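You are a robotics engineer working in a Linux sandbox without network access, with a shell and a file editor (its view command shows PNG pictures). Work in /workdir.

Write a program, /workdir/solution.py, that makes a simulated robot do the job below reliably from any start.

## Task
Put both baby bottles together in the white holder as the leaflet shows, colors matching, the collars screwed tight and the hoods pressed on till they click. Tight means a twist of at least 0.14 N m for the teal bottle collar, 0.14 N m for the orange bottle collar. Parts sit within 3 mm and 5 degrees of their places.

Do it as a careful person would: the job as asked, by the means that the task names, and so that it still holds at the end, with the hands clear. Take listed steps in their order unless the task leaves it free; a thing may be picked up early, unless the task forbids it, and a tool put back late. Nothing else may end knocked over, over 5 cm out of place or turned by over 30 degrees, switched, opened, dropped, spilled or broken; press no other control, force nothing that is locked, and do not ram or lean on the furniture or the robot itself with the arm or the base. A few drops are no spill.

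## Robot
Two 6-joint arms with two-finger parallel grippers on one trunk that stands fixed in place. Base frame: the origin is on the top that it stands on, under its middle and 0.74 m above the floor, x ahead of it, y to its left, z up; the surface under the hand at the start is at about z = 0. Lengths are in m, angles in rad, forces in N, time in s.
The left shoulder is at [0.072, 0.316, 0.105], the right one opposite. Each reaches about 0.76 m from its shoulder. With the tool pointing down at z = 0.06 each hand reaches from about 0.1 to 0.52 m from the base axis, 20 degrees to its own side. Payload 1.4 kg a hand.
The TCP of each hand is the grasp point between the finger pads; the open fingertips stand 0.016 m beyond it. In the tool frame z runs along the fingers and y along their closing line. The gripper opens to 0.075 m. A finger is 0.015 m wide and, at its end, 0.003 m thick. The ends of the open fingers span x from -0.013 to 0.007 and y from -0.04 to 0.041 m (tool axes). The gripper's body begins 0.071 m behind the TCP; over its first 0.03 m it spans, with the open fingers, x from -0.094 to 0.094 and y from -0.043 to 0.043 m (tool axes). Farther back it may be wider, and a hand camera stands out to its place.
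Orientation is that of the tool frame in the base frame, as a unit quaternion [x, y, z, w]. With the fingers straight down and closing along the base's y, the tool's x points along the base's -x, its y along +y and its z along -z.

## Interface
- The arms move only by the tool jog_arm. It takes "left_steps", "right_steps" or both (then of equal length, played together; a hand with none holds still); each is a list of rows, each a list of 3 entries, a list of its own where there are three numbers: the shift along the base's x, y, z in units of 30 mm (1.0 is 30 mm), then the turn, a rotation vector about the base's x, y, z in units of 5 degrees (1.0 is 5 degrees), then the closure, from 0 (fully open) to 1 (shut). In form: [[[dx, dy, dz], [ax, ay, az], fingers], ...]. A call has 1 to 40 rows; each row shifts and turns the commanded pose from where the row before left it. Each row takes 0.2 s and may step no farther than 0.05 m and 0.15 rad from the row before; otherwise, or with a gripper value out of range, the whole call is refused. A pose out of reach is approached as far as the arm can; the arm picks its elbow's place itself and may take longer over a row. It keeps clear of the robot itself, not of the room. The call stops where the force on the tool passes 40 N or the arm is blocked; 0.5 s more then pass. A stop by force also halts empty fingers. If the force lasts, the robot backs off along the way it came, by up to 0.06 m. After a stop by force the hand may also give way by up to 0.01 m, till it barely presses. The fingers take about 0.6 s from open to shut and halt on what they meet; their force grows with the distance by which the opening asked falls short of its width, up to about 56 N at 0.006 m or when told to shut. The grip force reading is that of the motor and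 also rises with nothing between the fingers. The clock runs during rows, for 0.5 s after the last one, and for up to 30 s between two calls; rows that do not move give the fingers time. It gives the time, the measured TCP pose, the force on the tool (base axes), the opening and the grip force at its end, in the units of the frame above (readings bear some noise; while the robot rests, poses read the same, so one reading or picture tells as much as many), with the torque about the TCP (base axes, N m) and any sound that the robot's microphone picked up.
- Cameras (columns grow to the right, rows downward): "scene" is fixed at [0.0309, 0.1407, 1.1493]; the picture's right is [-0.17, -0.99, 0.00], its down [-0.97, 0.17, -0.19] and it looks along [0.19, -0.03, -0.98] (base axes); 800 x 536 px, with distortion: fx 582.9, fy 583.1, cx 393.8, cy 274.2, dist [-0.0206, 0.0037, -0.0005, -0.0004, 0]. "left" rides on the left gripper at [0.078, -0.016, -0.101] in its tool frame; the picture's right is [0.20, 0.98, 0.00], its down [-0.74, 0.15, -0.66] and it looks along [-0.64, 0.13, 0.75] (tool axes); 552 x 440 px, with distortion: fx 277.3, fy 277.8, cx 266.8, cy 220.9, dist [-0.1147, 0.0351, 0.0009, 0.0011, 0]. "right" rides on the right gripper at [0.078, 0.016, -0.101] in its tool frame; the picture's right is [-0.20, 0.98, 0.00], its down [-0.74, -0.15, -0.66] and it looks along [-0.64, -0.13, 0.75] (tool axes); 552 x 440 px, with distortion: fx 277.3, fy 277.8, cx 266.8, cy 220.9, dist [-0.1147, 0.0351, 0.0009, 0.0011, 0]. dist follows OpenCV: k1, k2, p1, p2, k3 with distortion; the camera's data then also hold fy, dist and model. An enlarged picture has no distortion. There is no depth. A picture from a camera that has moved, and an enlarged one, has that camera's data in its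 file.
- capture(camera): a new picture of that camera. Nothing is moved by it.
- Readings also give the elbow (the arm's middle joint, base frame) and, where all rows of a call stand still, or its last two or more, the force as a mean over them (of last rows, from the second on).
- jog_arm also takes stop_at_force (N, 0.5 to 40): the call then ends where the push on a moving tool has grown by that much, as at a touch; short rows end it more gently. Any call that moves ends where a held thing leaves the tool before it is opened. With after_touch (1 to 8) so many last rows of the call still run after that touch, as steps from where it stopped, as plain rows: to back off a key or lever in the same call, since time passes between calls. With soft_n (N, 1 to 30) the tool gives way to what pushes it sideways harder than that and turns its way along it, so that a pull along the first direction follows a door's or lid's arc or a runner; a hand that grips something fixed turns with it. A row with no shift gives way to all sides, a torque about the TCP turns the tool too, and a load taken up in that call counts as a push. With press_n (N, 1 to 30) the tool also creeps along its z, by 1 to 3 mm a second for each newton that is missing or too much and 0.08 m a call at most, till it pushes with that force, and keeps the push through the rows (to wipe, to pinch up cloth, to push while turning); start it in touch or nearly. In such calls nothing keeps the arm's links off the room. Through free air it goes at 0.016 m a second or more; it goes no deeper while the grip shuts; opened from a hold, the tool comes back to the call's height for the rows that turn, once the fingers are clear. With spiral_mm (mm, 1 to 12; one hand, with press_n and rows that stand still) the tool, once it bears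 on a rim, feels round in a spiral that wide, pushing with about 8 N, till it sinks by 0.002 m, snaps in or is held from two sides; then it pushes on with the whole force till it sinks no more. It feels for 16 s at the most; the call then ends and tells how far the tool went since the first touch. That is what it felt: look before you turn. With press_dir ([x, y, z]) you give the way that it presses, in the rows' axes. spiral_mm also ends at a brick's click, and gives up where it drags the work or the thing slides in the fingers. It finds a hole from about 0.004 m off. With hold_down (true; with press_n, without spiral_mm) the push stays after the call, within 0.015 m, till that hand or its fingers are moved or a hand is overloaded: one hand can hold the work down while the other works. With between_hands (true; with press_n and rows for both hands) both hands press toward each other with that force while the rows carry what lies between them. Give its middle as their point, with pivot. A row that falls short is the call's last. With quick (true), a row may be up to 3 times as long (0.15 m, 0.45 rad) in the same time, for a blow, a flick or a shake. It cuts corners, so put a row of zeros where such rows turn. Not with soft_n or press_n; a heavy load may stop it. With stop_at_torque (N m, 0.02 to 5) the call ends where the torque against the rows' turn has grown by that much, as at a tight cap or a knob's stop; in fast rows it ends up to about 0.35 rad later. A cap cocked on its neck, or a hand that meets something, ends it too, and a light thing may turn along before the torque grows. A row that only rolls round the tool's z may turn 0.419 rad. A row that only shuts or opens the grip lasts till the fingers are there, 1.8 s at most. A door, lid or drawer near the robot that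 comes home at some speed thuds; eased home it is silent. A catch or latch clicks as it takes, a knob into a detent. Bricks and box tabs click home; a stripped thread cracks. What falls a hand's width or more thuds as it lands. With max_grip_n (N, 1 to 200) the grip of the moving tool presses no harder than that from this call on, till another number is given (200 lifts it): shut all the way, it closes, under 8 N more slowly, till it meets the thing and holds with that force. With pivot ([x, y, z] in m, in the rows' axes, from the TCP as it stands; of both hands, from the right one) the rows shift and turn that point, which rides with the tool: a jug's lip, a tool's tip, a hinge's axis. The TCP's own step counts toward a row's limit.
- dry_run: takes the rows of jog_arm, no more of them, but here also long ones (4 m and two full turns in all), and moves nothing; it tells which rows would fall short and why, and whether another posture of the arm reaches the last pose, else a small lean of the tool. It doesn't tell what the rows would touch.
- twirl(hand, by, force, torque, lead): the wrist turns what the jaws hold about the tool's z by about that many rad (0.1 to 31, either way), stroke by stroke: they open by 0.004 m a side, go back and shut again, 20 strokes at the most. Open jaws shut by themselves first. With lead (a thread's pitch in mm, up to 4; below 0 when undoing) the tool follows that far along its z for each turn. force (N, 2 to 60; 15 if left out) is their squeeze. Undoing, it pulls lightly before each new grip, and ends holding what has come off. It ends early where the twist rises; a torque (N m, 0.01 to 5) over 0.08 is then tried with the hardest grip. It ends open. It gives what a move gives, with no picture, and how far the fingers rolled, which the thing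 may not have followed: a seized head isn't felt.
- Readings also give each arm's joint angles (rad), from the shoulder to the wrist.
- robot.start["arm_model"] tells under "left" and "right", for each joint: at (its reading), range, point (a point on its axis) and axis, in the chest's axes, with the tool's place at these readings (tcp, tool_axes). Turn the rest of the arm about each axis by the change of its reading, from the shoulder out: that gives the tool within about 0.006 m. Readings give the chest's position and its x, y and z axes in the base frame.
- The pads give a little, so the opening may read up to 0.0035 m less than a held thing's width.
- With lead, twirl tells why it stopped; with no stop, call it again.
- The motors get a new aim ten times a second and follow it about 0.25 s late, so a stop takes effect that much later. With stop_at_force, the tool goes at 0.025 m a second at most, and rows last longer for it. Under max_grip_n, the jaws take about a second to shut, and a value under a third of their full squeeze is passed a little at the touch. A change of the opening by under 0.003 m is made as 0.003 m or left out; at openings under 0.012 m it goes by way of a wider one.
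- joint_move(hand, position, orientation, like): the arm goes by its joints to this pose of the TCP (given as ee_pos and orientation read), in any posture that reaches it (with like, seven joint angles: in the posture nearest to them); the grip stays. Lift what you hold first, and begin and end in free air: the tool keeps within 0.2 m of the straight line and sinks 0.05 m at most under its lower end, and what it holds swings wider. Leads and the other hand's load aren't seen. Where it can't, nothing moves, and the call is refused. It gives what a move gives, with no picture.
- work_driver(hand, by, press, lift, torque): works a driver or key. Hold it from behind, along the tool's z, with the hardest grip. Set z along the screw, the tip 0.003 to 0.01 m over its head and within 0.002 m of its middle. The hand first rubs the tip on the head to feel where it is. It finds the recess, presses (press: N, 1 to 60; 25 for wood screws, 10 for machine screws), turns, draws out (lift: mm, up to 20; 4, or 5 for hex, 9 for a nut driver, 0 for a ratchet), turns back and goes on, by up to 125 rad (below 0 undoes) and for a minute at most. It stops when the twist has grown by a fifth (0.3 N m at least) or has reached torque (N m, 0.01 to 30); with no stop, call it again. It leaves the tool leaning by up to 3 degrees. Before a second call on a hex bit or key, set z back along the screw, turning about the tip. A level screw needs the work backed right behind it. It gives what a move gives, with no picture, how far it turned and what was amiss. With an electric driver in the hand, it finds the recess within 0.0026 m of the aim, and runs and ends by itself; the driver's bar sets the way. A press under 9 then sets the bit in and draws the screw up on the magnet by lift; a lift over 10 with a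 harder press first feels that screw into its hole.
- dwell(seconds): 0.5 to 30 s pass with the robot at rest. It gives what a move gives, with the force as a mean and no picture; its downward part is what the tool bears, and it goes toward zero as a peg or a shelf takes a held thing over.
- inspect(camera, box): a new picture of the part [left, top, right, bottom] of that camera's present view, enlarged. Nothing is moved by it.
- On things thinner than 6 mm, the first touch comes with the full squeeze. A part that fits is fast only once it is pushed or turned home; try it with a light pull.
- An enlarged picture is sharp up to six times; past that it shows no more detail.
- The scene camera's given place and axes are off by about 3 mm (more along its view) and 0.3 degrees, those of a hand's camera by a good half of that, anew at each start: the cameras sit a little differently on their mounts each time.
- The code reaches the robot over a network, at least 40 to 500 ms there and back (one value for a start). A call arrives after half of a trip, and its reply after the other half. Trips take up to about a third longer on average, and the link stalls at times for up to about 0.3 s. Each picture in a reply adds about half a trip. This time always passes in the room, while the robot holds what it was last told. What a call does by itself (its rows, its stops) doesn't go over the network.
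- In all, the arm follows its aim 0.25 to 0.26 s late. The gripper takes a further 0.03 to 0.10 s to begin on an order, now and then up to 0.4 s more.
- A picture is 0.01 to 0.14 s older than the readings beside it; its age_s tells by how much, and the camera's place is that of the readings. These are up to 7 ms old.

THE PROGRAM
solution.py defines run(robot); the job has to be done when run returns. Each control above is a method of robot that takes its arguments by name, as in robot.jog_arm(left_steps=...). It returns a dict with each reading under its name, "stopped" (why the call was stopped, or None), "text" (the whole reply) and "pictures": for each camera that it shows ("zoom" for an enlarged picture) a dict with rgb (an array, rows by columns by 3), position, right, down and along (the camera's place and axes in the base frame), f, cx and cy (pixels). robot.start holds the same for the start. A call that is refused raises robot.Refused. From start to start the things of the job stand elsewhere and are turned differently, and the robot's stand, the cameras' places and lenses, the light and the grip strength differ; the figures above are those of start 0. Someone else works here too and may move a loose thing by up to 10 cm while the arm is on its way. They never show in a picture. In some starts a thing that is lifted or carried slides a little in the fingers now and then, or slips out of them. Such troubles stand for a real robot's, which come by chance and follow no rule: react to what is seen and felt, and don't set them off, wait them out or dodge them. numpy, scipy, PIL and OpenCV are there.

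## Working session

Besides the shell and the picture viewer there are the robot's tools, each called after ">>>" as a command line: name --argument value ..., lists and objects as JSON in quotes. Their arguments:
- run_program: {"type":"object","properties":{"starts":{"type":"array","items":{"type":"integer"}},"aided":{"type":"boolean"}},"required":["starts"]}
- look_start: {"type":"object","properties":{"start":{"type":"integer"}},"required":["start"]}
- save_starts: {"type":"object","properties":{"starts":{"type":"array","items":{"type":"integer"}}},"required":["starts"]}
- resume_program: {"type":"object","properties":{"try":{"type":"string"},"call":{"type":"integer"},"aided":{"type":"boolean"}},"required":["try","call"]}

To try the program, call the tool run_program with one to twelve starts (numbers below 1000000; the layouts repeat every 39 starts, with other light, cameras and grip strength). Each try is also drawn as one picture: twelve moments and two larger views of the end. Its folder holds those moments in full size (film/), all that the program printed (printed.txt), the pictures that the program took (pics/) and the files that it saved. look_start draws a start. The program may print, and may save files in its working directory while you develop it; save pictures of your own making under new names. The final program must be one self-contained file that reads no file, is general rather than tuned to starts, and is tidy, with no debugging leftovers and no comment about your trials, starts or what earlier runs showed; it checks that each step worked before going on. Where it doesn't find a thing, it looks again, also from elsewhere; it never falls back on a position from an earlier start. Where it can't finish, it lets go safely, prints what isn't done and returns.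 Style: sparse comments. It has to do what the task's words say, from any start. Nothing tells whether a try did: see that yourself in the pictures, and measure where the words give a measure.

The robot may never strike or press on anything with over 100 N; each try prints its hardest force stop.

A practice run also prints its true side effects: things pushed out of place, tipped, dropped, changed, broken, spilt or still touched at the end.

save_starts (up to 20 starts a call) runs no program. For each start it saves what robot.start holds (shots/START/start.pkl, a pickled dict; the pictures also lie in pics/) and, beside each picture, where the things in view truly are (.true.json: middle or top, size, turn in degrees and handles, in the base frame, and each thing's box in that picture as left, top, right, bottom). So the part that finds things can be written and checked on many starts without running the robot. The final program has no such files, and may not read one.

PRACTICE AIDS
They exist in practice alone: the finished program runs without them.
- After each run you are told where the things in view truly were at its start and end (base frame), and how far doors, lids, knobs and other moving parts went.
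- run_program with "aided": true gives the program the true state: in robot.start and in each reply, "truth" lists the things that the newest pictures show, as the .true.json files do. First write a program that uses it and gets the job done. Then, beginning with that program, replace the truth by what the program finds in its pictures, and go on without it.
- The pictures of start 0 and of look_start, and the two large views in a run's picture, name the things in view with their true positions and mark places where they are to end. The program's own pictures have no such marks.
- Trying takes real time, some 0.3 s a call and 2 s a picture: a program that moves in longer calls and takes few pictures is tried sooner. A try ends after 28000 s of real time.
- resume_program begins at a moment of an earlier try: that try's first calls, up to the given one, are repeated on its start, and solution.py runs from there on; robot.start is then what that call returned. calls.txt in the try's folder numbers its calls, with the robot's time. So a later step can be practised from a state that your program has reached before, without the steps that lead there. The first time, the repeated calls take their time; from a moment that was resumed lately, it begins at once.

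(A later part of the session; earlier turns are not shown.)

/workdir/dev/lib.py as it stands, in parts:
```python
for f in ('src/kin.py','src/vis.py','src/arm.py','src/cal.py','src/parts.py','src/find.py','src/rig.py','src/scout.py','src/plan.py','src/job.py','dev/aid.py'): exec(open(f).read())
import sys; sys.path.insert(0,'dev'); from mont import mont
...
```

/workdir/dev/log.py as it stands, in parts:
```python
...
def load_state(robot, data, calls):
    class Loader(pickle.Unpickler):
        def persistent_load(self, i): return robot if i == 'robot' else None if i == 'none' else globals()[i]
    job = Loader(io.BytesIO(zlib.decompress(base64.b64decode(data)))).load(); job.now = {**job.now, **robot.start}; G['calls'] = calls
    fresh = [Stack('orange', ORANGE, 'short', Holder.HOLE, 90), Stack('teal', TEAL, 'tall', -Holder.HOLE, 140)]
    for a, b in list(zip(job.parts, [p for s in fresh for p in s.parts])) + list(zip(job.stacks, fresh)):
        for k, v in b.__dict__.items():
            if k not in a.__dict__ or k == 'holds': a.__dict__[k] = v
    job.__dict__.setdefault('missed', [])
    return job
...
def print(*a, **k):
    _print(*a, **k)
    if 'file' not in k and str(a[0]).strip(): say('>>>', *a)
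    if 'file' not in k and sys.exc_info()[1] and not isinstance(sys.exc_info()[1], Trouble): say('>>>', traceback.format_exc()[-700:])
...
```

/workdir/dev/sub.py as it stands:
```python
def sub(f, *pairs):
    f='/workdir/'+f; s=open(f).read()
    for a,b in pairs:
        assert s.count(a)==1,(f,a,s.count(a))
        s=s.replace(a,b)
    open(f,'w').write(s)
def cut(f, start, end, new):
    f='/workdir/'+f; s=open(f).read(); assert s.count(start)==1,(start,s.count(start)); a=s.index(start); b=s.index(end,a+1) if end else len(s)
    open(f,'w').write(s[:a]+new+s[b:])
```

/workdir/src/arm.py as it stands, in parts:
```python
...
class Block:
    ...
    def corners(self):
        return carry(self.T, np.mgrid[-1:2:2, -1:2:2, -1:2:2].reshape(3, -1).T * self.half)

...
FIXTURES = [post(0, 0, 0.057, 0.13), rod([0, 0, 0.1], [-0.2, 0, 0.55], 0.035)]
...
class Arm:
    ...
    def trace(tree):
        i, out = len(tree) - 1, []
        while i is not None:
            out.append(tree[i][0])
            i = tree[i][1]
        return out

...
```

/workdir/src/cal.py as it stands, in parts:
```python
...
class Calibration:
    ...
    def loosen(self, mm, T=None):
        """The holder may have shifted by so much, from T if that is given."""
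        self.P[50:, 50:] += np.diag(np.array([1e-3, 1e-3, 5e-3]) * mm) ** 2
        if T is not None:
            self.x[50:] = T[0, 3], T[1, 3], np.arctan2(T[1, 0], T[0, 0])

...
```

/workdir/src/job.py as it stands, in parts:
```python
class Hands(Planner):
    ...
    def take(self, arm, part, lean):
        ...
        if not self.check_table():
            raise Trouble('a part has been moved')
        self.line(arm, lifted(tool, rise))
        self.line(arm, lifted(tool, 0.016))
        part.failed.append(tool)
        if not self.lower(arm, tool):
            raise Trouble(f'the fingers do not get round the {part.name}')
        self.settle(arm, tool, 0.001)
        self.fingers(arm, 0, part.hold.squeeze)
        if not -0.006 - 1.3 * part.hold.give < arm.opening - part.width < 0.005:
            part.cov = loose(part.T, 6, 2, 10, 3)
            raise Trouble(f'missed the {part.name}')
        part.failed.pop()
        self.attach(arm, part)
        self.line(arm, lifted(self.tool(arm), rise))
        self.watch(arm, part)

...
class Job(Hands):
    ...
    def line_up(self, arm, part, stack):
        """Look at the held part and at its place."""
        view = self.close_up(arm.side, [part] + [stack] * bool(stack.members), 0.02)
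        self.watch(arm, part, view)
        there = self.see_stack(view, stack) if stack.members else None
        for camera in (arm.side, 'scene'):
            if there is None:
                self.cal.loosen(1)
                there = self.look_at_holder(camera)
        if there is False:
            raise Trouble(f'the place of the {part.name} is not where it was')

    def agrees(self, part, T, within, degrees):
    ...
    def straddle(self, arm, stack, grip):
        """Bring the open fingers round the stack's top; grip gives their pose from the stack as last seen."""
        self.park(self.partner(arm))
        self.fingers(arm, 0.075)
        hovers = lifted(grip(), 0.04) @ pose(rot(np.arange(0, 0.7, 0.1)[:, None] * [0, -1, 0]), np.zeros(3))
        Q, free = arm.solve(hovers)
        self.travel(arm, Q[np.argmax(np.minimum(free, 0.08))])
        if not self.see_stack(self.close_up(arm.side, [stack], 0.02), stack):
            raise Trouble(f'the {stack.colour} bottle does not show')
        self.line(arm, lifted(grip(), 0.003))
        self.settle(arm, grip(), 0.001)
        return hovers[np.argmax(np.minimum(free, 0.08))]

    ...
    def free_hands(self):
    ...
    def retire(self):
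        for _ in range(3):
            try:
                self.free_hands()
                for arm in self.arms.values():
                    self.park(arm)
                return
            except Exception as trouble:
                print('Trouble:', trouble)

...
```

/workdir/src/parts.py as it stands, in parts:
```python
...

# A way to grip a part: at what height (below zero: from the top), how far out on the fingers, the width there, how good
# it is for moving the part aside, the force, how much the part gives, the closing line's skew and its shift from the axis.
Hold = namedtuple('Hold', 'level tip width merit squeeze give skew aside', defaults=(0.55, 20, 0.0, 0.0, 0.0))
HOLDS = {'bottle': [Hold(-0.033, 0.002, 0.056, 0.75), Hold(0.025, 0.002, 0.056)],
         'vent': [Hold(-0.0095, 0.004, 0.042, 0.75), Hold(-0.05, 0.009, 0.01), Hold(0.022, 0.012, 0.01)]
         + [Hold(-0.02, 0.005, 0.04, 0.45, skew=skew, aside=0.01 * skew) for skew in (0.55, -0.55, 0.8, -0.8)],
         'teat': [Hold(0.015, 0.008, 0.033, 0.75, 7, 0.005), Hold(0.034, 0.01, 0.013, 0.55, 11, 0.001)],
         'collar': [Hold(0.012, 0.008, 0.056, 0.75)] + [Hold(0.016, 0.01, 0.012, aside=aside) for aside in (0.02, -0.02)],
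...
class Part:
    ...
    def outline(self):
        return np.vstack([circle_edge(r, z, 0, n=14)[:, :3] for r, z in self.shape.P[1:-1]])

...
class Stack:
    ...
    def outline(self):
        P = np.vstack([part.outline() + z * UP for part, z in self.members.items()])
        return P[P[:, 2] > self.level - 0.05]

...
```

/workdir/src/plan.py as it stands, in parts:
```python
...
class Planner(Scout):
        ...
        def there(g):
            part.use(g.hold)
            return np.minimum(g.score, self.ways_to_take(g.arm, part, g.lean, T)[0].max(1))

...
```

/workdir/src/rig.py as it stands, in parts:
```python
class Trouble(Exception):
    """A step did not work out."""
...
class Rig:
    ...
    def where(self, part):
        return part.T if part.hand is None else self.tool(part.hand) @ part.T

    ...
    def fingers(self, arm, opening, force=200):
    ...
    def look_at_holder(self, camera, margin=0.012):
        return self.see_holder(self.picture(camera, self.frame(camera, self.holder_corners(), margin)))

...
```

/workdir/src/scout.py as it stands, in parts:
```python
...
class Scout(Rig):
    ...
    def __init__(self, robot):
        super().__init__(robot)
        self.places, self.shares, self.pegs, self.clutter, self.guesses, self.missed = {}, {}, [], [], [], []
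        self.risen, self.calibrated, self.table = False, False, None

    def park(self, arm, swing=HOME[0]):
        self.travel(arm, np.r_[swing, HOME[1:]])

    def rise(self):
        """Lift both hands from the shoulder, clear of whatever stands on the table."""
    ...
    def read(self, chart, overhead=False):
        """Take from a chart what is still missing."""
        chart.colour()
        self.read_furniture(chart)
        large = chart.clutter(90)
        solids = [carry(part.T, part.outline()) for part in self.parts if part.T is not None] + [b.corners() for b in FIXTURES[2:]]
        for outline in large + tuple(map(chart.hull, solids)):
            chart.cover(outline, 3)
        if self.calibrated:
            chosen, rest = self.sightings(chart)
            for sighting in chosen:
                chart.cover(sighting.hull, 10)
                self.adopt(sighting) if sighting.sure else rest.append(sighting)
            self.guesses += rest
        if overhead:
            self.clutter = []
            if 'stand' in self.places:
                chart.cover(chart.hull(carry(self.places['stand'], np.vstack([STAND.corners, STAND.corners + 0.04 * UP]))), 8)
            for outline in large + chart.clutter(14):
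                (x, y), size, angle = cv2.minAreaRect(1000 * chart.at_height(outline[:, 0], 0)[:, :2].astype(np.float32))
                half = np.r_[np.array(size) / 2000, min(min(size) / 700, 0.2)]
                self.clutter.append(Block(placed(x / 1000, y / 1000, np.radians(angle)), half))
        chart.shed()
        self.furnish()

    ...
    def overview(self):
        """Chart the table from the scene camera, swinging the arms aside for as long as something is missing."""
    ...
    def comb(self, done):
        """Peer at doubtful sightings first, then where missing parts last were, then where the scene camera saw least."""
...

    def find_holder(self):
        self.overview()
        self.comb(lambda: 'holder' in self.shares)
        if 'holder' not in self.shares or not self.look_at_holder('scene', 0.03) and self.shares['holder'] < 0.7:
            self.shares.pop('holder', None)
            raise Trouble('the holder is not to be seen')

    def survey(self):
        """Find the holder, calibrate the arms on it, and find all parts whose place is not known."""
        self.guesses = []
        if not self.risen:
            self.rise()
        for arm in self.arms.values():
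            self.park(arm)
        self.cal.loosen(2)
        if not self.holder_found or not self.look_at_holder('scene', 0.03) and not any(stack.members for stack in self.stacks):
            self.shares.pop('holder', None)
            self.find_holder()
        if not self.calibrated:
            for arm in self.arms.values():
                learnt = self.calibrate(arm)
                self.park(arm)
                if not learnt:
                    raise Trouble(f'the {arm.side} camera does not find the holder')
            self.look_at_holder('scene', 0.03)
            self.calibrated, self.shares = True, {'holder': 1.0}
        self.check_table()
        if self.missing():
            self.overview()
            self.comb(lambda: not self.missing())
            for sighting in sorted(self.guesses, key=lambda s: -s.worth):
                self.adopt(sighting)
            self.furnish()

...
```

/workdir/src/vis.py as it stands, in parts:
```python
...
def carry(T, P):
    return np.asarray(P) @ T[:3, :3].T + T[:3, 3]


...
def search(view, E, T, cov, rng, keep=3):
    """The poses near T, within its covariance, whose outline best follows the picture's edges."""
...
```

>>> run_program --starts '[95,96,97,98,99,100,101,102,103]' --aided true

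```text
start 95: the program ran to its end; ended at 1072 s after 586 calls; force stops 0; side effects: none; picture: runs/032_start95/film.png
truly, at the start (base frame, m): bottle holder middle [0.277, 0.123, 0.016], turned 96.0 degrees; tall baby bottle middle [0.125, 0.434, 0.07], turned 56.0 degrees; long vent tube middle [0.296, 0.381, 0.013], turned -54.0 degrees; wide teat middle [0.424, 0.214, 0.025], turned 30.0 degrees; short baby bottle middle [0.128, 0.184, 0.045], turned -93.0 degrees; short vent tube middle [0.249, 0.524, 0.013], turned -19.0 degrees; wide teat middle [0.135, 0.019, 0.019], turned 29.0 degrees; teal bottle collar middle [0.328, -0.131, 0.01], turned -53.0 degrees; teal bottle hood middle [0.416, 0.066, 0.024], turned 111.0 degrees; orange bottle collar middle [0.392, -0.024, 0.01], turned -22.0 degrees; orange bottle hood middle [0.052, -0.1, 0.024], turned -139.0 degrees; drying stand middle [0.422, 0.321, 0.023], turned -86.0 degrees; pink button rim middle [0.315, -0.44, 0.012], turned -90.0 degrees; orange button rim middle [0.385, -0.51, 0.012], turned -90.0 degrees; red button rim middle [0.315, -0.51, 0.012], turned -90.0 degrees; leaflet middle [0.594, 0.11, 0.133], turned -90.0 degrees
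truly, at the end (base frame, m): bottle holder middle [0.277, 0.123, 0.016], turned 96.0 degrees; tall baby bottle middle [0.283, 0.073, 0.076], turned 29.0 degrees; long vent tube middle [0.283, 0.073, 0.087], turned 176.0 degrees; short baby bottle middle [0.271, 0.175, 0.051], turned -12.0 degrees; teal bottle collar middle [0.283, 0.073, 0.145], turned 11.0 degrees; teal bottle hood middle [0.283, 0.073, 0.17], turned 143.0 degrees; orange bottle collar middle [0.271, 0.175, 0.095], turned 8.0 degrees; orange bottle hood middle [0.271, 0.175, 0.12], turned 161.0 degrees; blue button rim middle [0.245, -0.44, 0.012], turned -90.0 degrees; pink button rim middle [0.315, -0.44, 0.012], turned -90.0 degrees; red button rim middle [0.315, -0.51, 0.012], turned -90.0 degrees; orange button rim middle [0.385, -0.51, 0.012], turned -90.0 degrees; green button rim middle [0.385, -0.58, 0.012], turned -90.0 degrees; drying stand middle [0.422, 0.321, 0.023], turned -86.0 degrees

start 96: the program ran to its end; ended at 1110 s after 686 calls; force stops 0; side effects: none; picture: runs/032_start96/film.png
truly, at the start (base frame, m): bottle holder middle [0.32, -0.094, 0.016], turned -78.0 degrees; tall baby bottle middle [0.589, 0.249, 0.07], turned -85.0 degrees; long vent tube middle [0.242, 0.289, 0.013], turned 146.0 degrees; wide teat middle [0.133, 0.044, 0.019], turned 177.0 degrees; short baby bottle middle [0.171, -0.045, 0.045], turned -124.0 degrees; short vent tube middle [0.514, 0.31, 0.013], turned -4.0 degrees; wide teat middle [0.35, 0.449, 0.019], turned 157.0 degrees; teal bottle collar middle [0.138, -0.16, 0.01], turned 58.0 degrees; teal bottle hood middle [0.26, -0.43, 0.024], turned 159.0 degrees; orange bottle collar middle [0.153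, -0.355, 0.01], turned -105.0 degrees; orange bottle hood middle [0.316, -0.3, 0.024], turned 126.0 degrees; drying stand middle [0.41, 0.235, 0.023], turned -90.0 degrees; pink button rim middle [0.315, -0.54, 0.012], turned -90.0 degrees; leaflet middle [0.605, -0.059, 0.133], turned -89.0 degrees; orange button rim middle [0.385, -0.61, 0.012], turned -90.0 degrees; purple button rim middle [0.245, -0.61, 0.012], turned -90.0 degrees
truly, at the end (base frame, m): bottle holder middle [0.32, -0.094, 0.016], turned -78.0 degrees; tall baby bottle middle [0.309, -0.043, 0.076], turned -43.0 degrees; long vent tube middle [0.309, -0.042, 0.087], turned 122.0 degrees; short baby bottle middle [0.33, -0.146, 0.051], turned 157.0 degrees; short vent tube middle [0.33, -0.146, 0.062], turned 19.0 degrees; teal bottle collar middle [0.309, -0.043, 0.145], turned -121.0 degrees; teal bottle hood middle [0.309, -0.043, 0.17], turned -60.0 degrees; orange bottle collar middle [0.33, -0.146, 0.095], turned 158.0 degrees; orange bottle hood middle [0.33, -0.146, 0.12], turned -133.0 degrees; blue button rim middle [0.245, -0.54, 0.012], turned -90.0 degrees; pink button rim middle [0.315, -0.54, 0.012], turned -90.0 degrees; purple button rim middle [0.245, -0.61, 0.012], turned -90.0 degrees; red button rim middle [0.315, -0.61, 0.012], turned -90.0 degrees; orange button rim middle [0.385, -0.61, 0.012], turned -90.0 degrees; teal button rim middle [0.315, -0.68, 0.012], turned -90.0 degrees; green button rim middle [0.385, -0.68, 0.012], turned -90.0 degrees

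start 97: the program ran to its end; ended at 934 s after 586 calls; force stops 0; side effects: none; picture: runs/032_start97/film.png
truly, at the start (base frame, m): bottle holder middle [0.386, 0.147, 0.016], turned -92.0 degrees; tall baby bottle middle [0.26, 0.728, 0.07], turned 84.0 degrees; long vent tube middle [0.141, 0.453, 0.013], turned 120.0 degrees; wide teat middle [0.441, 0.539, 0.023], turned -148.0 degrees; short baby bottle middle [0.293, 0.512, 0.045], turned 173.0 degrees; short vent tube middle [0.579, 0.568, 0.013], turned -74.0 degrees; wide teat middle [0.274, 0.591, 0.019], turned 72.0 degrees; teal bottle collar middle [0.087, 0.101, 0.01], turned -50.0 degrees; teal bottle hood middle [0.278, 0.303, 0.024], turned -84.0 degrees; orange bottle collar middle [0.421, 0.349, 0.01], turned 105.0 degrees; orange bottle hood middle [0.236, -0.1, 0.024], turned 30.0 degrees; orange button rim middle [0.385, -0.31, 0.012], turned -90.0 degrees; green button rim middle [0.385, -0.38, 0.012], turned -90.0 degrees; red button rim middle [0.315, -0.31, 0.012], turned -90.0 degrees; pink button rim middle [0.315, -0.24, 0.012], turned -90.0 degrees; teal button rim middle [0.315, -0.38, 0.012], turned -90.0 degrees
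truly, at the end (base frame, m): bottle holder middle [0.387, 0.147, 0.016], turned -92.0 degrees; tall baby bottle middle [0.389, 0.199, 0.076], turned -74.0 degrees; long vent tube middle [0.388, 0.199, 0.087], turned 14.0 degrees; short baby bottle middle [0.384, 0.094, 0.051], turned 83.0 degrees; short vent tube middle [0.384, 0.094, 0.062], turned 39.0 degrees; teal bottle collar middle [0.389, 0.199, 0.145], turned -5.0 degrees; teal bottle hood middle [0.389, 0.199, 0.17], turned -44.0 degrees; orange bottle collar middle [0.384, 0.094, 0.095], turned 163.0 degrees; orange bottle hood middle [0.384, 0.094, 0.12], turned -22.0 degrees; red button rim middle [0.315, -0.31, 0.012], turned -90.0 degrees; green button rim middle [0.385, -0.38, 0.012], turned -90.0 degrees; orange button rim middle [0.385, -0.31, 0.012], turned -90.0 degrees; drying stand middle [0.397, 0.549, 0.023], turned -91.0 degrees; blue button rim middle [0.245, -0.24, 0.012], turned -90.0 degrees; pink button rim middle [0.315, -0.24, 0.012], turned -90.0 degrees

start 98: the program ran to its end; ended at 1091 s after 674 calls; force stops 0; side effects: none; picture: runs/032_start98/film.png
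truly, at the start (base frame, m): bottle holder middle [0.294, -0.216, 0.016], turned -90.0 degrees; tall baby bottle middle [0.422, -0.171, 0.07], turned 15.0 degrees; long vent tube middle [0.328, 0.131, 0.013], turned -162.0 degrees; wide teat middle [0.388, -0.091, 0.025], turned -161.0 degrees; short baby bottle middle [0.272, -0.004, 0.045], turned -36.0 degrees; short vent tube middle [0.432, 0.234, 0.013], turned 90.0 degrees; wide teat middle [0.43, -0.289, 0.019], turned -3.0 degrees; teal bottle collar middle [0.347, -0.525, 0.01], turned 175.0 degrees; teal bottle hood middle [0.143, -0.153, 0.024], turned -80.0 degrees; orange bottle hood middle [0.305, -0.388, 0.024], turned 59.0 degrees; leaflet middle [0.591, -0.215, 0.133], turned -89.0 degrees; drying stand middle [0.422, 0.033, 0.023], turned -94.0 degrees
truly, at the end (base frame, m): bottle holder middle [0.293, -0.216, 0.016], turned -90.0 degrees; tall baby bottle middle [0.292, -0.163, 0.076], turned 121.0 degrees; long vent tube middle [0.292, -0.163, 0.087], turned 123.0 degrees; teal bottle collar middle [0.292, -0.163, 0.145], turned 56.0 degrees; teal bottle hood middle [0.292, -0.163, 0.17], turned -60.0 degrees; orange bottle hood middle [0.292, -0.269, 0.12], turned 58.0 degrees; blue button rim middle [0.245, -0.74, 0.012], turned -90.0 degrees; pink button rim middle [0.315, -0.74, 0.012], turned -90.0 degrees

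start 99: the program ran to its end; ended at 1181 s after 622 calls; force stops 0; side effects: none; picture: runs/032_start99/film.png
truly, at the start (base frame, m): bottle holder middle [0.28, -0.264, 0.016], turned -149.0 degrees; tall baby bottle middle [0.103, 0.092, 0.07], turned -5.0 degrees; long vent tube middle [0.422, 0.027, 0.015], turned 81.0 degrees; wide teat middle [0.384, 0.257, 0.019], turned 11.0 degrees; short baby bottle middle [0.173, -0.079, 0.045], turned -136.0 degrees; short vent tube middle [0.153, 0.205, 0.013], turned 89.0 degrees; wide teat middle [0.304, -0.007, 0.019], turned 27.0 degrees; teal bottle collar middle [0.382, -0.462, 0.01], turned 58.0 degrees; teal bottle hood middle [0.383, -0.595, 0.024], turned -148.0 degrees; orange bottle collar middle [0.203, -0.419, 0.01], turned -99.0 degrees; orange bottle hood middle [0.138, -0.538, 0.024], turned -5.0 degrees; blue button rim middle [0.245, -0.74, 0.012], turned -90.0 degrees; pink button rim middle [0.315, -0.74, 0.012], turned -90.0 degrees; drying stand middle [0.41, 0.035, 0.023], turned -90.0 degrees; purple button rim middle [0.245, -0.81, 0.012], turned -90.0 degrees; red button rim middle [0.315, -0.81, 0.012], turned -90.0 degrees
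truly, at the end (base frame, m): bottle holder middle [0.28, -0.264, 0.016], turned -149.0 degrees; tall baby bottle middle [0.326, -0.239, 0.076], turned 8.0 degrees; long vent tube middle [0.326, -0.239, 0.087], turned 107.0 degrees; teal bottle collar middle [0.326, -0.239, 0.145], turned -110.0 degrees; teal bottle hood middle [0.326, -0.239, 0.17], turned -38.0 degrees; blue button rim middle [0.245, -0.74, 0.012], turned -90.0 degrees; pink button rim middle [0.315, -0.74, 0.012], turned -90.0 degrees

start 100: the program ran to its end; ended at 1001 s after 590 calls; force stops 0; side effects: none; picture: runs/032_start100/film.png
truly, at the start (base frame, m): bottle holder middle [0.294, 0.228, 0.016], turned -85.0 degrees; tall baby bottle middle [0.275, 0.563, 0.07], turned -145.0 degrees; long vent tube middle [0.184, 0.299, 0.013], turned 175.0 degrees; wide teat middle [0.299, 0.392, 0.019], turned 143.0 degrees; short baby bottle middle [0.176, 0.545, 0.045], turned 117.0 degrees; short vent tube middle [0.379, 0.525, 0.017], turned 20.0 degrees; wide teat middle [0.413, 0.193, 0.019], turned -131.0 degrees; teal bottle collar middle [0.141, -0.072, 0.01], turned -163.0 degrees; teal bottle hood middle [0.488, -0.051, 0.024], turned 100.0 degrees; orange bottle collar middle [0.242, 0.033, 0.01], turned 81.0 degrees; orange bottle hood middle [0.15, 0.042, 0.024], turned -6.0 degrees; pink button rim middle [0.315, -0.34, 0.012], turned -90.0 degrees; orange button rim middle [0.385, -0.41, 0.012], turned -90.0 degrees; red button rim middle [0.315, -0.41, 0.012], turned -90.0 degrees; leaflet middle [0.581, 0.244, 0.133], turned -87.0 degrees; drying stand middle [0.41, 0.435, 0.023], turned -90.0 degrees
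truly, at the end (base frame, m): bottle holder middle [0.294, 0.228, 0.016], turned -85.0 degrees; tall baby bottle middle [0.289, 0.28, 0.076], turned -110.0 degrees; long vent tube middle [0.289, 0.28, 0.087], turned 129.0 degrees; short baby bottle middle [0.299, 0.175, 0.051], turned -50.0 degrees; short vent tube middle [0.299, 0.174, 0.062], turned 4.0 degrees; teal bottle collar middle [0.289, 0.28, 0.145], turned 43.0 degrees; teal bottle hood middle [0.289, 0.28, 0.17], turned 146.0 degrees; orange bottle collar middle [0.299, 0.175, 0.095], turned -81.0 degrees; orange bottle hood middle [0.299, 0.175, 0.12], turned -56.0 degrees; yellow button rim middle [0.245, -0.48, 0.012], turned -90.0 degrees; purple button rim middle [0.245, -0.41, 0.012], turned -90.0 degrees; teal button rim middle [0.315, -0.48, 0.012], turned -90.0 degrees; red button rim middle [0.315, -0.41, 0.012], turned -90.0 degrees; blue button rim middle [0.245, -0.34, 0.012], turned -90.0 degrees; pink button rim middle [0.315, -0.34, 0.012], turned -90.0 degrees; green button rim middle [0.385, -0.48, 0.012], turned -90.0 degrees

start 101: the program ran to its end; ended at 993 s after 604 calls; force stops 0; side effects: none; picture: runs/032_start101/film.png
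truly, at the start (base frame, m): bottle holder middle [0.24, -0.065, 0.016], turned -14.0 degrees; tall baby bottle middle [0.177, 0.106, 0.07], turned -172.0 degrees; long vent tube middle [0.426, 0.353, 0.013], turned 22.0 degrees; wide teat middle [0.221, 0.37, 0.019], turned -154.0 degrees; short baby bottle middle [0.407, -0.107, 0.045], turned -159.0 degrees; short vent tube middle [0.548, 0.363, 0.013], turned 171.0 degrees; wide teat middle [0.325, 0.122, 0.025], turned 0.0 degrees; teal bottle hood middle [0.327, -0.226, 0.024], turned 51.0 degrees; orange bottle collar middle [0.483, -0.324, 0.01], turned 45.0 degrees; orange bottle hood middle [0.187, -0.205, 0.024], turned -41.0 degrees; drying stand middle [0.339, 0.251, 0.023], turned -104.0 degrees; pink button rim middle [0.315, -0.54, 0.012], turned -90.0 degrees; blue button rim middle [0.245, -0.54, 0.012], turned -90.0 degrees; orange button rim middle [0.385, -0.61, 0.012], turned -90.0 degrees; leaflet middle [0.579, -0.007, 0.133], turned -91.0 degrees; red button rim middle [0.315, -0.61, 0.012], turned -90.0 degrees
truly, at the end (base frame, m): bottle holder middle [0.239, -0.065, 0.016], turned -14.0 degrees; tall baby bottle middle [0.188, -0.054, 0.076], turned -93.0 degrees; long vent tube middle [0.187, -0.054, 0.087], turned 91.0 degrees; short baby bottle middle [0.289, -0.078, 0.051], turned 173.0 degrees; short vent tube middle [0.288, -0.078, 0.062], turned -40.0 degrees; teal bottle collar middle [0.188, -0.054, 0.145], turned 71.0 degrees; teal bottle hood middle [0.188, -0.054, 0.17], turned 41.0 degrees; orange bottle collar middle [0.289, -0.078, 0.095], turned 156.0 degrees; orange bottle hood middle [0.289, -0.078, 0.12], turned -33.0 degrees; blue button rim middle [0.245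, -0.54, 0.012], turned -90.0 degrees; pink button rim middle [0.315, -0.54, 0.012], turned -90.0 degrees; purple button rim middle [0.245, -0.61, 0.012], turned -90.0 degrees; red button rim middle [0.315, -0.61, 0.012], turned -90.0 degrees; orange button rim middle [0.385, -0.61, 0.012], turned -90.0 degrees; yellow button rim middle [0.245, -0.68, 0.012], turned -90.0 degrees; teal button rim middle [0.315, -0.68, 0.012], turned -90.0 degrees

start 102: the program ran to its end; ended at 968 s after 537 calls; force stops 0; side effects: none; picture: runs/032_start102/film.png
truly, at the start (base frame, m): bottle holder middle [0.206, -0.022, 0.016], turned -42.0 degrees; tall baby bottle middle [0.324, 0.416, 0.07], turned 160.0 degrees; long vent tube middle [0.255, 0.317, 0.013], turned -110.0 degrees; wide teat middle [0.589, 0.312, 0.019], turned 74.0 degrees; short baby bottle middle [0.324, 0.528, 0.045], turned -168.0 degrees; short vent tube middle [0.205, 0.16, 0.013], turned 154.0 degrees; wide teat middle [0.294, 0.172, 0.019], turned 10.0 degrees; teal bottle collar middle [0.399, -0.163, 0.01], turned -179.0 degrees; teal bottle hood middle [0.407, -0.34, 0.024], turned -140.0 degrees; orange bottle collar middle [0.268, -0.343, 0.01], turned -60.0 degrees; orange bottle hood middle [0.374, -0.038, 0.024], turned 159.0 degrees; pink button rim middle [0.315, -0.49, 0.012], turned -90.0 degrees; orange button rim middle [0.385, -0.56, 0.012], turned -90.0 degrees; drying stand middle [0.41, 0.285, 0.023], turned -90.0 degrees; purple button rim middle [0.245, -0.56, 0.012], turned -90.0 degrees; green button rim middle [0.385, -0.63, 0.012], turned -90.0 degrees
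truly, at the end (base frame, m): bottle holder middle [0.206, -0.022, 0.016], turned -43.0 degrees; tall baby bottle middle [0.165, 0.013, 0.076], turned 167.0 degrees; long vent tube middle [0.165, 0.013, 0.087], turned 130.0 degrees; short baby bottle middle [0.244, -0.059, 0.051], turned -19.0 degrees; short vent tube middle [0.244, -0.06, 0.062], turned -149.0 degrees; teal bottle collar middle [0.165, 0.013, 0.145], turned -111.0 degrees; teal bottle hood middle [0.165, 0.013, 0.17], turned -10.0 degrees; orange bottle collar middle [0.244, -0.059, 0.095], turned -160.0 degrees; orange bottle hood middle [0.244, -0.059, 0.12], turned -162.0 degrees; blue button rim middle [0.245, -0.49, 0.012], turned -90.0 degrees; pink button rim middle [0.315, -0.49, 0.012], turned -90.0 degrees; purple button rim middle [0.245, -0.56, 0.012], turned -90.0 degrees; red button rim middle [0.315, -0.56, 0.012], turned -90.0 degrees; orange button rim middle [0.385, -0.56, 0.012], turned -90.0 degrees; yellow button rim middle [0.245, -0.63, 0.012], turned -90.0 degrees; teal button rim middle [0.315, -0.63, 0.012], turned -90.0 degrees

start 103: the program ran to its end; ended at 1118 s after 703 calls; force stops 0; side effects: none; picture: runs/032_start103/film.png
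truly, at the start (base frame, m): bottle holder middle [0.36, 0.067, 0.016], turned 170.0 degrees; tall baby bottle middle [0.529, 0.364, 0.07], turned 90.0 degrees; long vent tube middle [0.342, 0.255, 0.013], turned 174.0 degrees; wide teat middle [0.232, 0.387, 0.019], turned -75.0 degrees; short baby bottle middle [0.275, 0.219, 0.045], turned -168.0 degrees; short vent tube middle [0.172, 0.256, 0.013], turned 26.0 degrees; wide teat middle [0.443, 0.487, 0.019], turned -65.0 degrees; teal bottle collar middle [0.288, -0.291, 0.01], turned 57.0 degrees; teal bottle hood middle [0.106, -0.042, 0.024], turned 89.0 degrees; orange bottle collar middle [0.442, -0.053, 0.01], turned 5.0 degrees; orange bottle hood middle [0.357, -0.076, 0.024], turned 34.0 degrees; pink button rim middle [0.315, -0.49, 0.012], turned -90.0 degrees; orange button rim middle [0.385, -0.56, 0.012], turned -90.0 degrees; drying stand middle [0.41, 0.285, 0.023], turned -90.0 degrees; leaflet middle [0.604, 0.05, 0.133], turned -90.0 degrees
truly, at the end (base frame, m): bottle holder middle [0.36, 0.068, 0.016], turned 170.0 degrees; tall baby bottle middle [0.41, 0.059, 0.076], turned -175.0 degrees; long vent tube middle [0.41, 0.06, 0.087], turned 143.0 degrees; short baby bottle middle [0.308, 0.078, 0.051], turned -76.0 degrees; teal bottle collar middle [0.41, 0.059, 0.145], turned -72.0 degrees; teal bottle hood middle [0.41, 0.059, 0.17], turned -11.0 degrees; orange bottle collar middle [0.308, 0.078, 0.095], turned 117.0 degrees; orange bottle hood middle [0.308, 0.078, 0.12], turned 34.0 degrees; blue button rim middle [0.245, -0.49, 0.012], turned -90.0 degrees; pink button rim middle [0.315, -0.49, 0.012], turned -90.0 degrees; drying stand middle [0.41, 0.285, 0.023], turned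 -90.0 degrees
```

```bash
cd /workdir; ./sm 032 130; grep -h -E 'sunk' runs/032_*/trace.txt | awk '{printf "%s ", $4}'; echo; grep -h -E '!!' runs/032_*/trace.txt | grep -v snap | cut -c1-150
```

```text
== 100:  590 1000 Both bottles are together.; 590 1000 end 322 MB;
== 101:  604 993 Both bottles are together.; 604 993 end 313 MB;
== 102:  537 968 Both bottles are together.; 537 968 end 308 MB;
== 103:  374 560 the teat does not go down; 703 1118 Both bottles are together.; 703 1118 end 316 MB;
== 95:  586 1072 Both bottles are together.; 586 1072 end 316 MB;
== 96:  285 465 the teat is not where it was; 686 1110 Both bottles are together.; 686 1110 end 316 MB;
== 97:  586 934 Both bottles are together.; 586 934 end 316 MB;
== 98:  139 300 a part has been moved; 674 1091 Both bottles are together.; 674 1091 end 318 MB;
== 99:  622 1180 Both bottles are together.; 622 1180 end 307 MB;
7.7 7.2 7.0 7.3 8.4 8.1 7.2 8.3 6.7 8.1 7.1 7.1 7.4 7.1 7.1 7.3 6.6 7.0 
```

```bash
cd /workdir && cp solution.py dev/solution_032.py; ./tr 032_start103 '.' 170 | awk '$1>=300 && $1<=440' | cut -c1-160 | grep -vE 'holder' | head -60; ./tr 032_start98 '.' 170 | awk '$1>=125 && $1<=170' | cut -c1-160 | head -20
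```

```text
 301  479  lower Y (-0.5,0.2,-0.8) [2. 2. 1.]
 304  484  shut 25.6
 307  487  see teat v103 l Y  q0.59/0.81 q0.65/0.79 (445,483,68) t1 err(1,-3,-2) T0 in(-0.7,0.4,8.3) -28
 307  487 place L teat orange-stack
 310  493  see teat v104 l Y  q0.78/0.81 q0.79/0.81 (308,75,145) t1 err(2,-4,-2) T1 in(-0.9,0.5,8.7) -28
 310  493  see orange-stack v104 l Y  q0.76/0.71 q0.76/0.71 (309,74,51) t0 err(1,-4,0) T0
 314  496  see teat v105 l Y  q0.76/0.82 q0.78/0.81 (309,74,132) t0 err(3,-4,-2) T2 in(-1.2,0.3,9.0) -27
 314  496  see orange-stack v105 l Y  q0.73/0.66 q0.74/0.66 (309,75,51) t0 err(1,-3,0) T0
 317  499  lower Y (1.9,-0.7,3.4) [-2.  1.  6.]
 319  502 sits L teat orange-stack
 321  503  see orange-stack v106 l Y  q0.70/0.56 q0.64/0.66 (309,74,51) t0 err(1,-4,0) T0
 321  503  see teat v106 l Y  q0.79/1.00 q0.79/1.00 (308,74,118) t0 err(1,-4,-0) T0
 321  503  -> Y
 321  503 plan teat _
 321  503  -> 1.31 L 0.70 None w0.033
 321  503 take L teat 0.70
 325  511  see teat v107 l Y  q0.61/1.00 q0.61/1.00 (232,384,19) t0 err(-0,-3,-0) T0
 331  516  lower Y (0.3,0.5,0.6) [-1. -1.  2.]
 333  520  shut 24.6
 336  523  see teat v109 l N  q0.49/0.87 q0.59/0.87 (233,383,71) t0 err(1,-4,-1) T0 in(0.9,0.0,8.3) -40
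 336  523  see teat v109 l Y  q0.51/0.85 q0.63/0.82 (232,384,71) t1 err(0,-3,-1) T0 in(0.3,0.6,8.6) -39
 336  523 place L teat teal-stack
 339  531  see teat v110 l Y  q0.66/0.86 q0.70/0.88 (411,56,192) t0 err(2,-4,-2) T1 in(0.2,0.8,9.1) -39
 339  531  see teal-stack v110 l Y  q0.74/0.72 q0.75/0.72 (412,54,75) t0 err(1,-4,-1) T0
 343  534  see teat v111 l Y  q0.69/0.89 q0.73/0.85 (413,53,180) t0 err(2,-4,-2) T2 in(0.1,0.9,9.6) -39
 343  534  see teal-stack v111 l Y  q0.68/0.66 q0.69/0.66 (411,54,76) t0 err(0,-4,-0) T0
 346  537  lower Y (2.9,-1.4,4.7) [ 2. -1.  4.]
 349  539  see teat v112 l Y  q0.73/0.87 q0.73/0.89 (409,55,177) t1 err(3,-4,-3) T2 in(-0.3,1.0,10.2) -39
 349  539  see teal-stack v112 l Y  q0.69/0.64 q0.69/0.65 (412,55,76) t0 err(1,-3,-0) T0
 352  542  lower Y (2.5,-1.6,3.8) [-1.  1.  3.]
 355  544  see teat v113 l Y  q0.75/0.85 q0.72/0.91 (410,55,177) t0 err(4,-4,-2) T2 in(-1.0,1.0,10.8) -38
 355  544  see teal-stack v113 l Y  q0.71/0.65 q0.70/0.65 (413,55,76) t0 err(2,-3,0) T0
 358  546  lower Y (3.7,-2.9,4.3) [ 2. -1.  5.]
 361  548  see teat v114 l Y  q0.75/0.85 q0.71/0.91 (409,58,179) t0 err(5,-4,-3) T2 in(-1.2,1.0,11.1) -37
 361  548  see teal-stack v114 l Y  q0.73/0.66 q0.73/0.66 (413,56,76) t0 err(2,-2,-0) T0
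 366  553  lower Y (1.9,-2.4,4.1) [-0.  0.  1.]
 369  555  see teat v115 l Y  q0.72/0.85 q0.71/0.88 (410,57,178) t1 err(4,-5,-2) T2 in(-1.5,1.0,11.3) -35
 369  555  see teal-stack v115 l Y  q0.73/0.66 q0.74/0.66 (412,54,76) t0 err(1,-4,-0) T0
 373  558  lower Y (2.0,-1.4,3.6) [ 2. -1.  5.]
 374  560 >>> Trouble: the teat does not go down
 374  560 set_aside L teat
 379  568  lower Y (0.9,0.2,0.5) [-0. -0.  2.]
 383  572 survey
 387  578 plan teat _
 387  578  -> 1.33 L 0.70 None w0.033
 387  578 take L teat 0.70
 391  586  see teat v118 l Y  q0.76/1.00 q0.75/1.00 (307,201,19) t1 err(1,-4,0) T0
 397  591  lower Y (-0.1,-0.2,0.5) [-1.  1.  1.]
 400  596  shut 24.7
 403  599  see teat v120 l N  q0.52/0.88 q0.56/0.84 (306,202,71) t1 err(2,-3,0) T0 in(-0.1,0.0,8.1) -40
 403  599  see teat v120 l Y  q0.51/0.88 q0.61/0.89 (307,201,69) t0 err(3,-4,-2) T0 in(0.6,0.7,10.3) -39
 403  599 place L teat teal-stack
 406  605  see teat v121 l Y  q0.67/0.89 q0.66/0.87 (413,52,194) t0 err(3,-5,-3) T0 in(-0.1,0.9,10.2) -39
 406  605  see teal-stack v121 l Y  q0.79/0.69 q0.79/0.69 (412,54,75) t0 err(1,-4,-1) T0
 410  608  see teat v122 l Y  q0.70/0.85 q0.75/0.85 (412,55,181) t0 err(4,-4,-3) T0 in(-0.4,1.1,10.3) -39
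 410  608  see teal-stack v122 l Y  q0.71/0.66 q0.71/0.66 (413,55,76) t0 err(2,-3,-0) T0
 413  611  lower Y (1.1,-1.8,3.5) [ 2. -1.  3.]
 416  613  see teat v123 l Y  q0.61/1.00 q0.62/1.00 (411,58,180) t2 err(4,-2,-2) T1 in(0.6,1.8,9.0) -41
 416  613  see teal-stack v123 l Y  q0.66/0.67 q0.64/0.67 (413,56,76) t0 err(2,-2,-0) T0
 419  616  lower Y (0.2,-0.2,-0.6) [-3.  2. -3.]
 125  271   read chart15 0s h1.00 s0.90 others 8 missing: ['orange collar'] guess: []
 125  271  peer (300,-110,0)
 128  275   read chart16 1s h1.00 s0.90 others 8 missing: ['orange collar'] guess: []
 128  275  peer (80,-110,0)
 131  280   read chart17 1s h1.00 s0.90 others 8 missing: ['orange collar'] guess: []
 131  280  peer (80,-550,0)
 134  289   read chart18 1s h1.00 s0.90 others 8 missing: [] guess: []
 134  289    + orange collar (123,-485,11) t0 err(-3,-1,1) T0
 134  289 plan short bottle _
 134  289  -> 1.31 R 0.35 None w0.056
 134  289 take R short bottle 0.35
 138  300  see short bottle v54 r Y  q0.79/1.00 q0.79/1.00 (270,-4,42) t0 err(-2,0,-3) T0
 139  300 >>> Trouble: a part has been moved
 141  303 survey
 145  309  holder v56 s None  q0.00/0.00 s0 (292,-215) err(-2,1)
 145  309  overview
 156  317   read chart19 3s s0.90 others 11 missing: [] guess: []
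 156  317    + orange hood (308,-393,24) t0 err(3,-5,0) T0
 163  332   read chart20 3s s0.90 others 13 missing: [] guess: []
 165  341  peer (520,-330,0)
```

```bash
cd /workdir && python - <<'EOF'
import re,glob
for f in sorted(glob.glob('runs/03[02]*/trace.txt')):
    out=[];cur=None
    for l in open(f):
        m=re.search(r'shut ([\d.]+)',l)
        if m: op=m[1]
        if re.search(r'place . teat',l): cur=[op]; out.append(cur)
        elif cur is not None:
            m=re.search(r'lower (\w+) \((.*?),(.*?),(.*?)\)',l)
            if m: cur.append(m[4]+('' if m[1]=='True' else '!'))
            m=re.search(r'see teat.*err\((.*?)\).* in',l)
            if m: e=m[1]
            m=re.search(r'see \S+-stack.*err\((.*?)\)',l)
            if m and len(cur)==1: d=[int(a)-int(b) for a,b in zip(e.split(','),m[1].split(','))]
            if 'sits' in l or '>>>' in l: cur.append(str(d).replace(' ','')); cur=None
    print(f[5:17],' | '.join(' '.join(c) for c in out))
EOF
```

```text
030_start78/ 26.7 1.1 [1,0,-1] | 27.3 0.2 [1,-1,0]
030_start79/ 26.8 2.4 [-2,0,0] | 24.5 1.3 [1,-1,-1]
030_start81/ 27.3 1.3 [-1,1,0] | 26.1 0.1 [0,-3,0]
030_start84/ 25.9 0.6 [1,0,-1] | 25.9 4.5 -0.6 [0,-2,-1]
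030_start85/ 26.4 0.3 [0,0,-1] | 27.0 0.3 [-4,3,-1]
030_start87/ 26.2 1.8 [0,1,-1] | 28.2 0.9 [-1,0,0]
030_start88/ 25.1 0.2 [1,-1,-1]
030_start89/ 26.1 6.8! 0.8 [1,2,-1] | 26.4 2.2 [3,0,-1]
030_start91/ 26.3 -0.1 [0,0,-1] | 24.3 3.1 [1,-2,-2]
032_start100 26.1 1.4 [0,1,0] | 26.6 1.0 [1,1,-1]
032_start101 26.6 3.4 2.2 [3,-1,-3] | 24.4 0.1 [1,1,-1]
032_start102 25.9 0.7 [1,1,-3] | 26.3 -0.1 [0,1,0]
032_start103 25.6 3.4 [2,-1,-2] | 24.6 4.7 3.8 4.3 4.1 3.6 [2,0,-2] | 24.7 3.5 -0.6 [2,-1,-3]
032_start95/ 26.4 0.4 [0,0,-1] | 27.3 0.4 [0,-1,-1]
032_start96/ 26.7 6.7! 2.2 [2,-1,0] | 28.0 0.3 [2,-1,0]
032_start97/ 27.0 1.5 [1,0,0] | 27.7 -0.0 [-1,1,-1]
032_start98/ 27.2 0.2 [-1,1,-1] | 26.4 0.2 [2,1,-2]
032_start99/ 26.2 -0.1 [0,-1,-2] | 27.2 0.3 [0,0,-1]
```

```bash
cd /workdir && grep -H -E '>>> Trouble' runs/0[23]*/trace.txt | sed 's/runs.//; s/.trace.txt: *[0-9]* *[0-9]* *>>> Trouble://' | grep -E 'not where|moved|slipped' | sort -u | awk '{k=$1; $1=""; a[$0]=a[$0]" "k} END {for (x in a) print x":"a[x]}' | sed 's/_start/:/g' | cut -c1-250
```

```text
 the teat is not where it was: 026:87 027:78 027:90 030:79 030:84 030:87 032:96
 the orange collar slipped out: 022:43
 the tall vent is not where it was: 021:58
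 the orange collar is not where it was: 030:89
 the place of the orange collar is not where it was: 026:78
 the orange hood slipped out: 027:90
 the place of the teal collar is not where it was: 026:78 026:87
 the teat slipped out: 027:78 027:90 030:79
 the place of the tall vent is not where it was: 027:79 027:84 027:89
 a part has been moved: 030:88 032:98
 the teal collar is not where it was: 026:87
 the orange hood is not where it was: 027:90 030:85
 the place of the short vent is not where it was: 027:85
 the tall vent slipped out: 027:84
 the place of the teat is not where it was: 027:78
 the short bottle is not where it was: 020:39 027:79
```

```bash
cd /workdir && for r in 022_start43 027_start90 027_start84 027_start78; do echo == $r; grep -B7 -A12 -E 'left the tool' runs/$r/trace.txt | grep -vE 'holder|survey|overview' | cut -c1-140 | grep -E 'take|place|see|left the|\+|lower|shut' | head -24; done
```

```text
== 022_start43
 299  530 take R orange collar 0.52
 304  544  see orange collar v81 r True  q0.61/1.00 q0.59/1.00 (110,-474,8) t1 err(-7,-8,-2) T0
 310  551  lower True (0.3,0.0,1.3) [-1.  5.  9.]  
 313  556  shut 55.1
 316  559  see orange collar v83 r True  q0.49/0.91 q0.45/0.91 (108,-474,39) t3 err(-8,-8,-4) T0 in(0.2,-0.4,11.4) -32
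 316  559 place R orange collar orange-stack
 317  564  !! stopped in row 13 (right hand): the held thing left the tool; the commanded pose is now the measured one None
 349  619    + orange collar (196,-436,10) t0 err(-4,-4,0) T0
== 027_start90
 254  411 take L teat 0.70
 258  416  see teat v75 l True  q0.76/1.00 q0.76/1.00 (453,362,17) t0 err(6,-4,-2) T0
 264  421  lower True (-0.1,-1.2,-1.2) [-5. -2. -0.]
 266  424  shut 35.5
 267  425  !! stopped in row 3 (left hand): the held thing left the tool; the commanded pose is now the measured one None
 286  443    + teat (457,363,19) t0 err(6,-0,-0) T0
 288  451 take L teat 0.70
 293  458  see teat v87 l True  q0.80/1.00 q0.75/1.00 (456,358,17) t0 err(5,-5,-2) T0
 298  463  lower True (0.6,-0.6,0.2) [0. 0. 2.]
 299  464  shut 34.7
 353  520 take L teat 0.35
 357  526  see teat v100 l True  q0.84/1.00 q0.84/1.00 (125,437,19) t0 err(7,0,-0) T0
 362  531  lower True (-0.0,-0.1,1.4) [ 0. -0.  1.]
 365  534  shut 34.7
 366  536  !! stopped in row 6 (left hand): the held thing left the tool; the commanded pose is now the measured one None
 383  551    + teat (152,444,19) t0 err(-5,-0,7) T115
 385  558 take L teat 0.52
 389  564  see teat v112 l False  q0.36/1.00 q0.40/1.00 (152,444,19) t0 err(-5,-0,7) T115
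 638  975 take L orange hood 0.70
 642  981  see orange hood v149 l True  q0.74/1.00 q0.73/1.00 (444,188,23) t0 err(7,1,-1) T0
 648  986  lower True (-0.3,0.3,0.1) [ 4. -2.  3.]
 649  988  shut 53.0
 652  992  see orange hood v151 l True  q0.85/0.89 q0.86/0.89 (444,187,85) t0 err(7,-1,-1) T0 in(-0.1,-0.2,8.6) -40
 652  992 place L orange hood orange-stack
== 027_start84
 226  404  see tall vent v73 l True  q0.96/0.34 (195,-180,123) t0 err(4,-1,-0) T0 in(-1.3,0.0,4.8) -80
 226  404  see teal-stack v73 l True  q0.81/0.44 q0.80/0.44 (195,-180,75) t0 err(5,1,-1) T0
 230  407  lower True (0.2,0.1,0.3) [-0. -1.  1.]
 232  408  see tall vent v74 l None  q0.88/0.16 q0.93/0.17 (195,-180,97) t0 err(4,-1,1) T0 in(-1.3,0.0,4.8) -80
 232  408  see tall vent v74 l None  q0.88/0.16 q0.94/0.17 (195,-180,97) t0 err(4,-1,1) T0 in(-1.3,0.0,4.8) -80
 236  420  !! stopped in row 1 (left hand): the held thing left the tool; the commanded pose is now the measured one None
 255  438    + tall vent (282,-29,13) t83 err(5,1,-3) T85
 264  461 take L tall vent -1.05
== 027_start78
 360  517  see teat v97 l True  q0.80/0.88 q0.82/0.88 (368,90,132) t0 err(-2,3,-1) T0 in(-1.0,0.1,9.3) -39
 360  517  see orange-stack v97 l True  q0.77/0.68 q0.75/0.68 (368,91,51) t0 err(-3,4,-0) T0
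 363  521  lower True (0.4,0.2,0.7) [-2.  2. -2.]
 365  522  see teat v98 l False  q0.38/0.97 q0.51/1.00 (368,91,120) t0 err(-3,3,-0) T4 in(-1.0,0.1,9.3) -39
 365  522  see teat v98 l False  q0.37/0.98 q0.38/0.81 (368,91,120) t0 err(-3,3,-0) T4 in(-1.0,0.1,9.3) -39
 367  527  !! stopped in row 10 (left hand): the held thing left the tool; the commanded pose is now the measured one None
 384  543    + teat (333,208,12) t115 err(-3,2,-0) T115
```

```bash
cd /workdir && export OMP_NUM_THREADS=1; cat > /tmp/e.py <<'EOF'
exec(open('dev/sub.py').read())
sub('src/job.py',("        self.fingers(arm, 0, part.hold.squeeze)\n","        self.fingers(arm, part.hold.stop, part.hold.squeeze)\n"),
("""        if there is False:
            raise Trouble(f'the place""","""        if there is False:
            self.astray = True
            raise Trouble(f'the place"""),
("""            raise Trouble(f'the {stack.colour} bottle does not show')""","""            self.astray = True
            raise Trouble(f'the {stack.colour} bottle does not show')"""),
("""                self.free_hands()
                self.survey()
""","""                if self.astray:
                    self.check_holder()
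                self.free_hands()
                self.survey()
"""))
cut('src/parts.py','# A way to grip a part','HOLDS = {','''# A way to grip a part: at what height (below zero: from the top), how far out on the fingers, the width there,
# how good it is for moving the part aside, the force, how much the part gives, the opening at which the fingers stop,
# and the closing line's skew and shift from the axis.
Hold = namedtuple('Hold', 'level tip width merit squeeze give stop skew aside', defaults=(0.55, 20, 0.0, 0.0, 0.0, 0.0))
''')
sub('src/parts.py',("Hold(0.015, 0.008, 0.033, 0.75, 7, 0.005)","Hold(0.015, 0.008, 0.033, 0.75, 7, 0.005, 0.0275)"))
cut('src/scout.py','    def find_holder(self):','        if not self.calibrated:','''    def check_holder(self):
        """Look for the holder anew unless it is seen in its place or, with bottles in it, was not missed there."""
        for arm in self.arms.values():
            self.park(arm)
        self.cal.loosen(2)
        doubtful, self.astray = self.astray or not any(stack.members for stack in self.stacks), False
        if self.holder_found and (self.look_at_holder('scene', 0.03) or not doubtful):
            return
        self.shares.pop('holder', None)
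        self.overview()
        self.comb(lambda: 'holder' in self.shares)
        if 'holder' not in self.shares or not self.look_at_holder('scene', 0.03) and self.shares['holder'] < 0.7:
            self.shares.pop('holder', None)
            raise Trouble('the holder is not to be seen')

    def survey(self):
        """Find the holder, calibrate the arms on it, and find all parts whose place is not known."""
        self.guesses = []
        if not self.risen:
            self.rise()
        self.check_holder()
''')
sub('src/scout.py',("self.risen, self.calibrated, self.table = False, False, None","self.risen, self.calibrated, self.astray, self.table = False, False, False, None"),
("solids = [carry(part.T, part.outline()) for part in self.parts if part.T is not None] + [b.corners() for b in FIXTURES[2:]]",
 "solids = [carry(self.where(p), p.outline()) for p in self.parts if p.T is not None] + [b.corners() for b in FIXTURES[2:]]"))
sub('dev/log.py',("job.__dict__.setdefault('missed', [])","job.__dict__.setdefault('missed', []); job.__dict__.setdefault('astray', False)"))
EOF
python /tmp/e.py; sed -n '/def read_furniture/,/def move_holder/p' src/scout.py; python dev/sim.py 11 3
```

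```text
    def read_furniture(self, chart):
        for name, (shape, tint, size, reach, step, turns) in self.FURNITURE.items():
            if self.shares.get(name, 0) < 0.78:
                for share, _, _, T in chart.match(shape, tint, np.eye(4), size, reach, step, np.radians(turns), self.rng, 3)[:1]:
                    if share > self.shares.get(name, 0.55):
                        self.shares[name], self.places[name] = share, placed(*T[:2, 3], np.arctan2(T[1, 0], T[0, 0]))
                        if name == 'holder':
                            self.move_holder(self.places[name])
                        if name == 'stand':
                            self.pegs = [carry(T, [[0.045 * end, 0, 0], [0.1 * end, 0, 0]]) for end in (-1, 1)]
            if name == 'leaflet' and name in self.places:
                chart.cover(chart.hull(carry(self.places[name], np.vstack([LEAFLET.corners, [[0.193, y, 0] for y in (-0.21, 0.21)]]))), 3)
        around = np.mgrid[-8:9:4, -8:9:4, 25:46:20].reshape(3, -1).T / 1000
        self.pegs = [pair for pair in self.pegs if not any(chart.plain(p + around) for p in pair)]
        if self.holder_found:
            chart.cover(chart.hull(np.vstack([self.holder_corners(), self.holder_corners() * [1, 1, 0]])), 2)

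    def move_holder(self, T):
11 424 calls 592s cpu 12s Both bottles are together.
3 412 calls 551s cpu 16s Both bottles are together.
```

```bash
cd /workdir && ./mk dev/log.py
```

```text
(no output)
```

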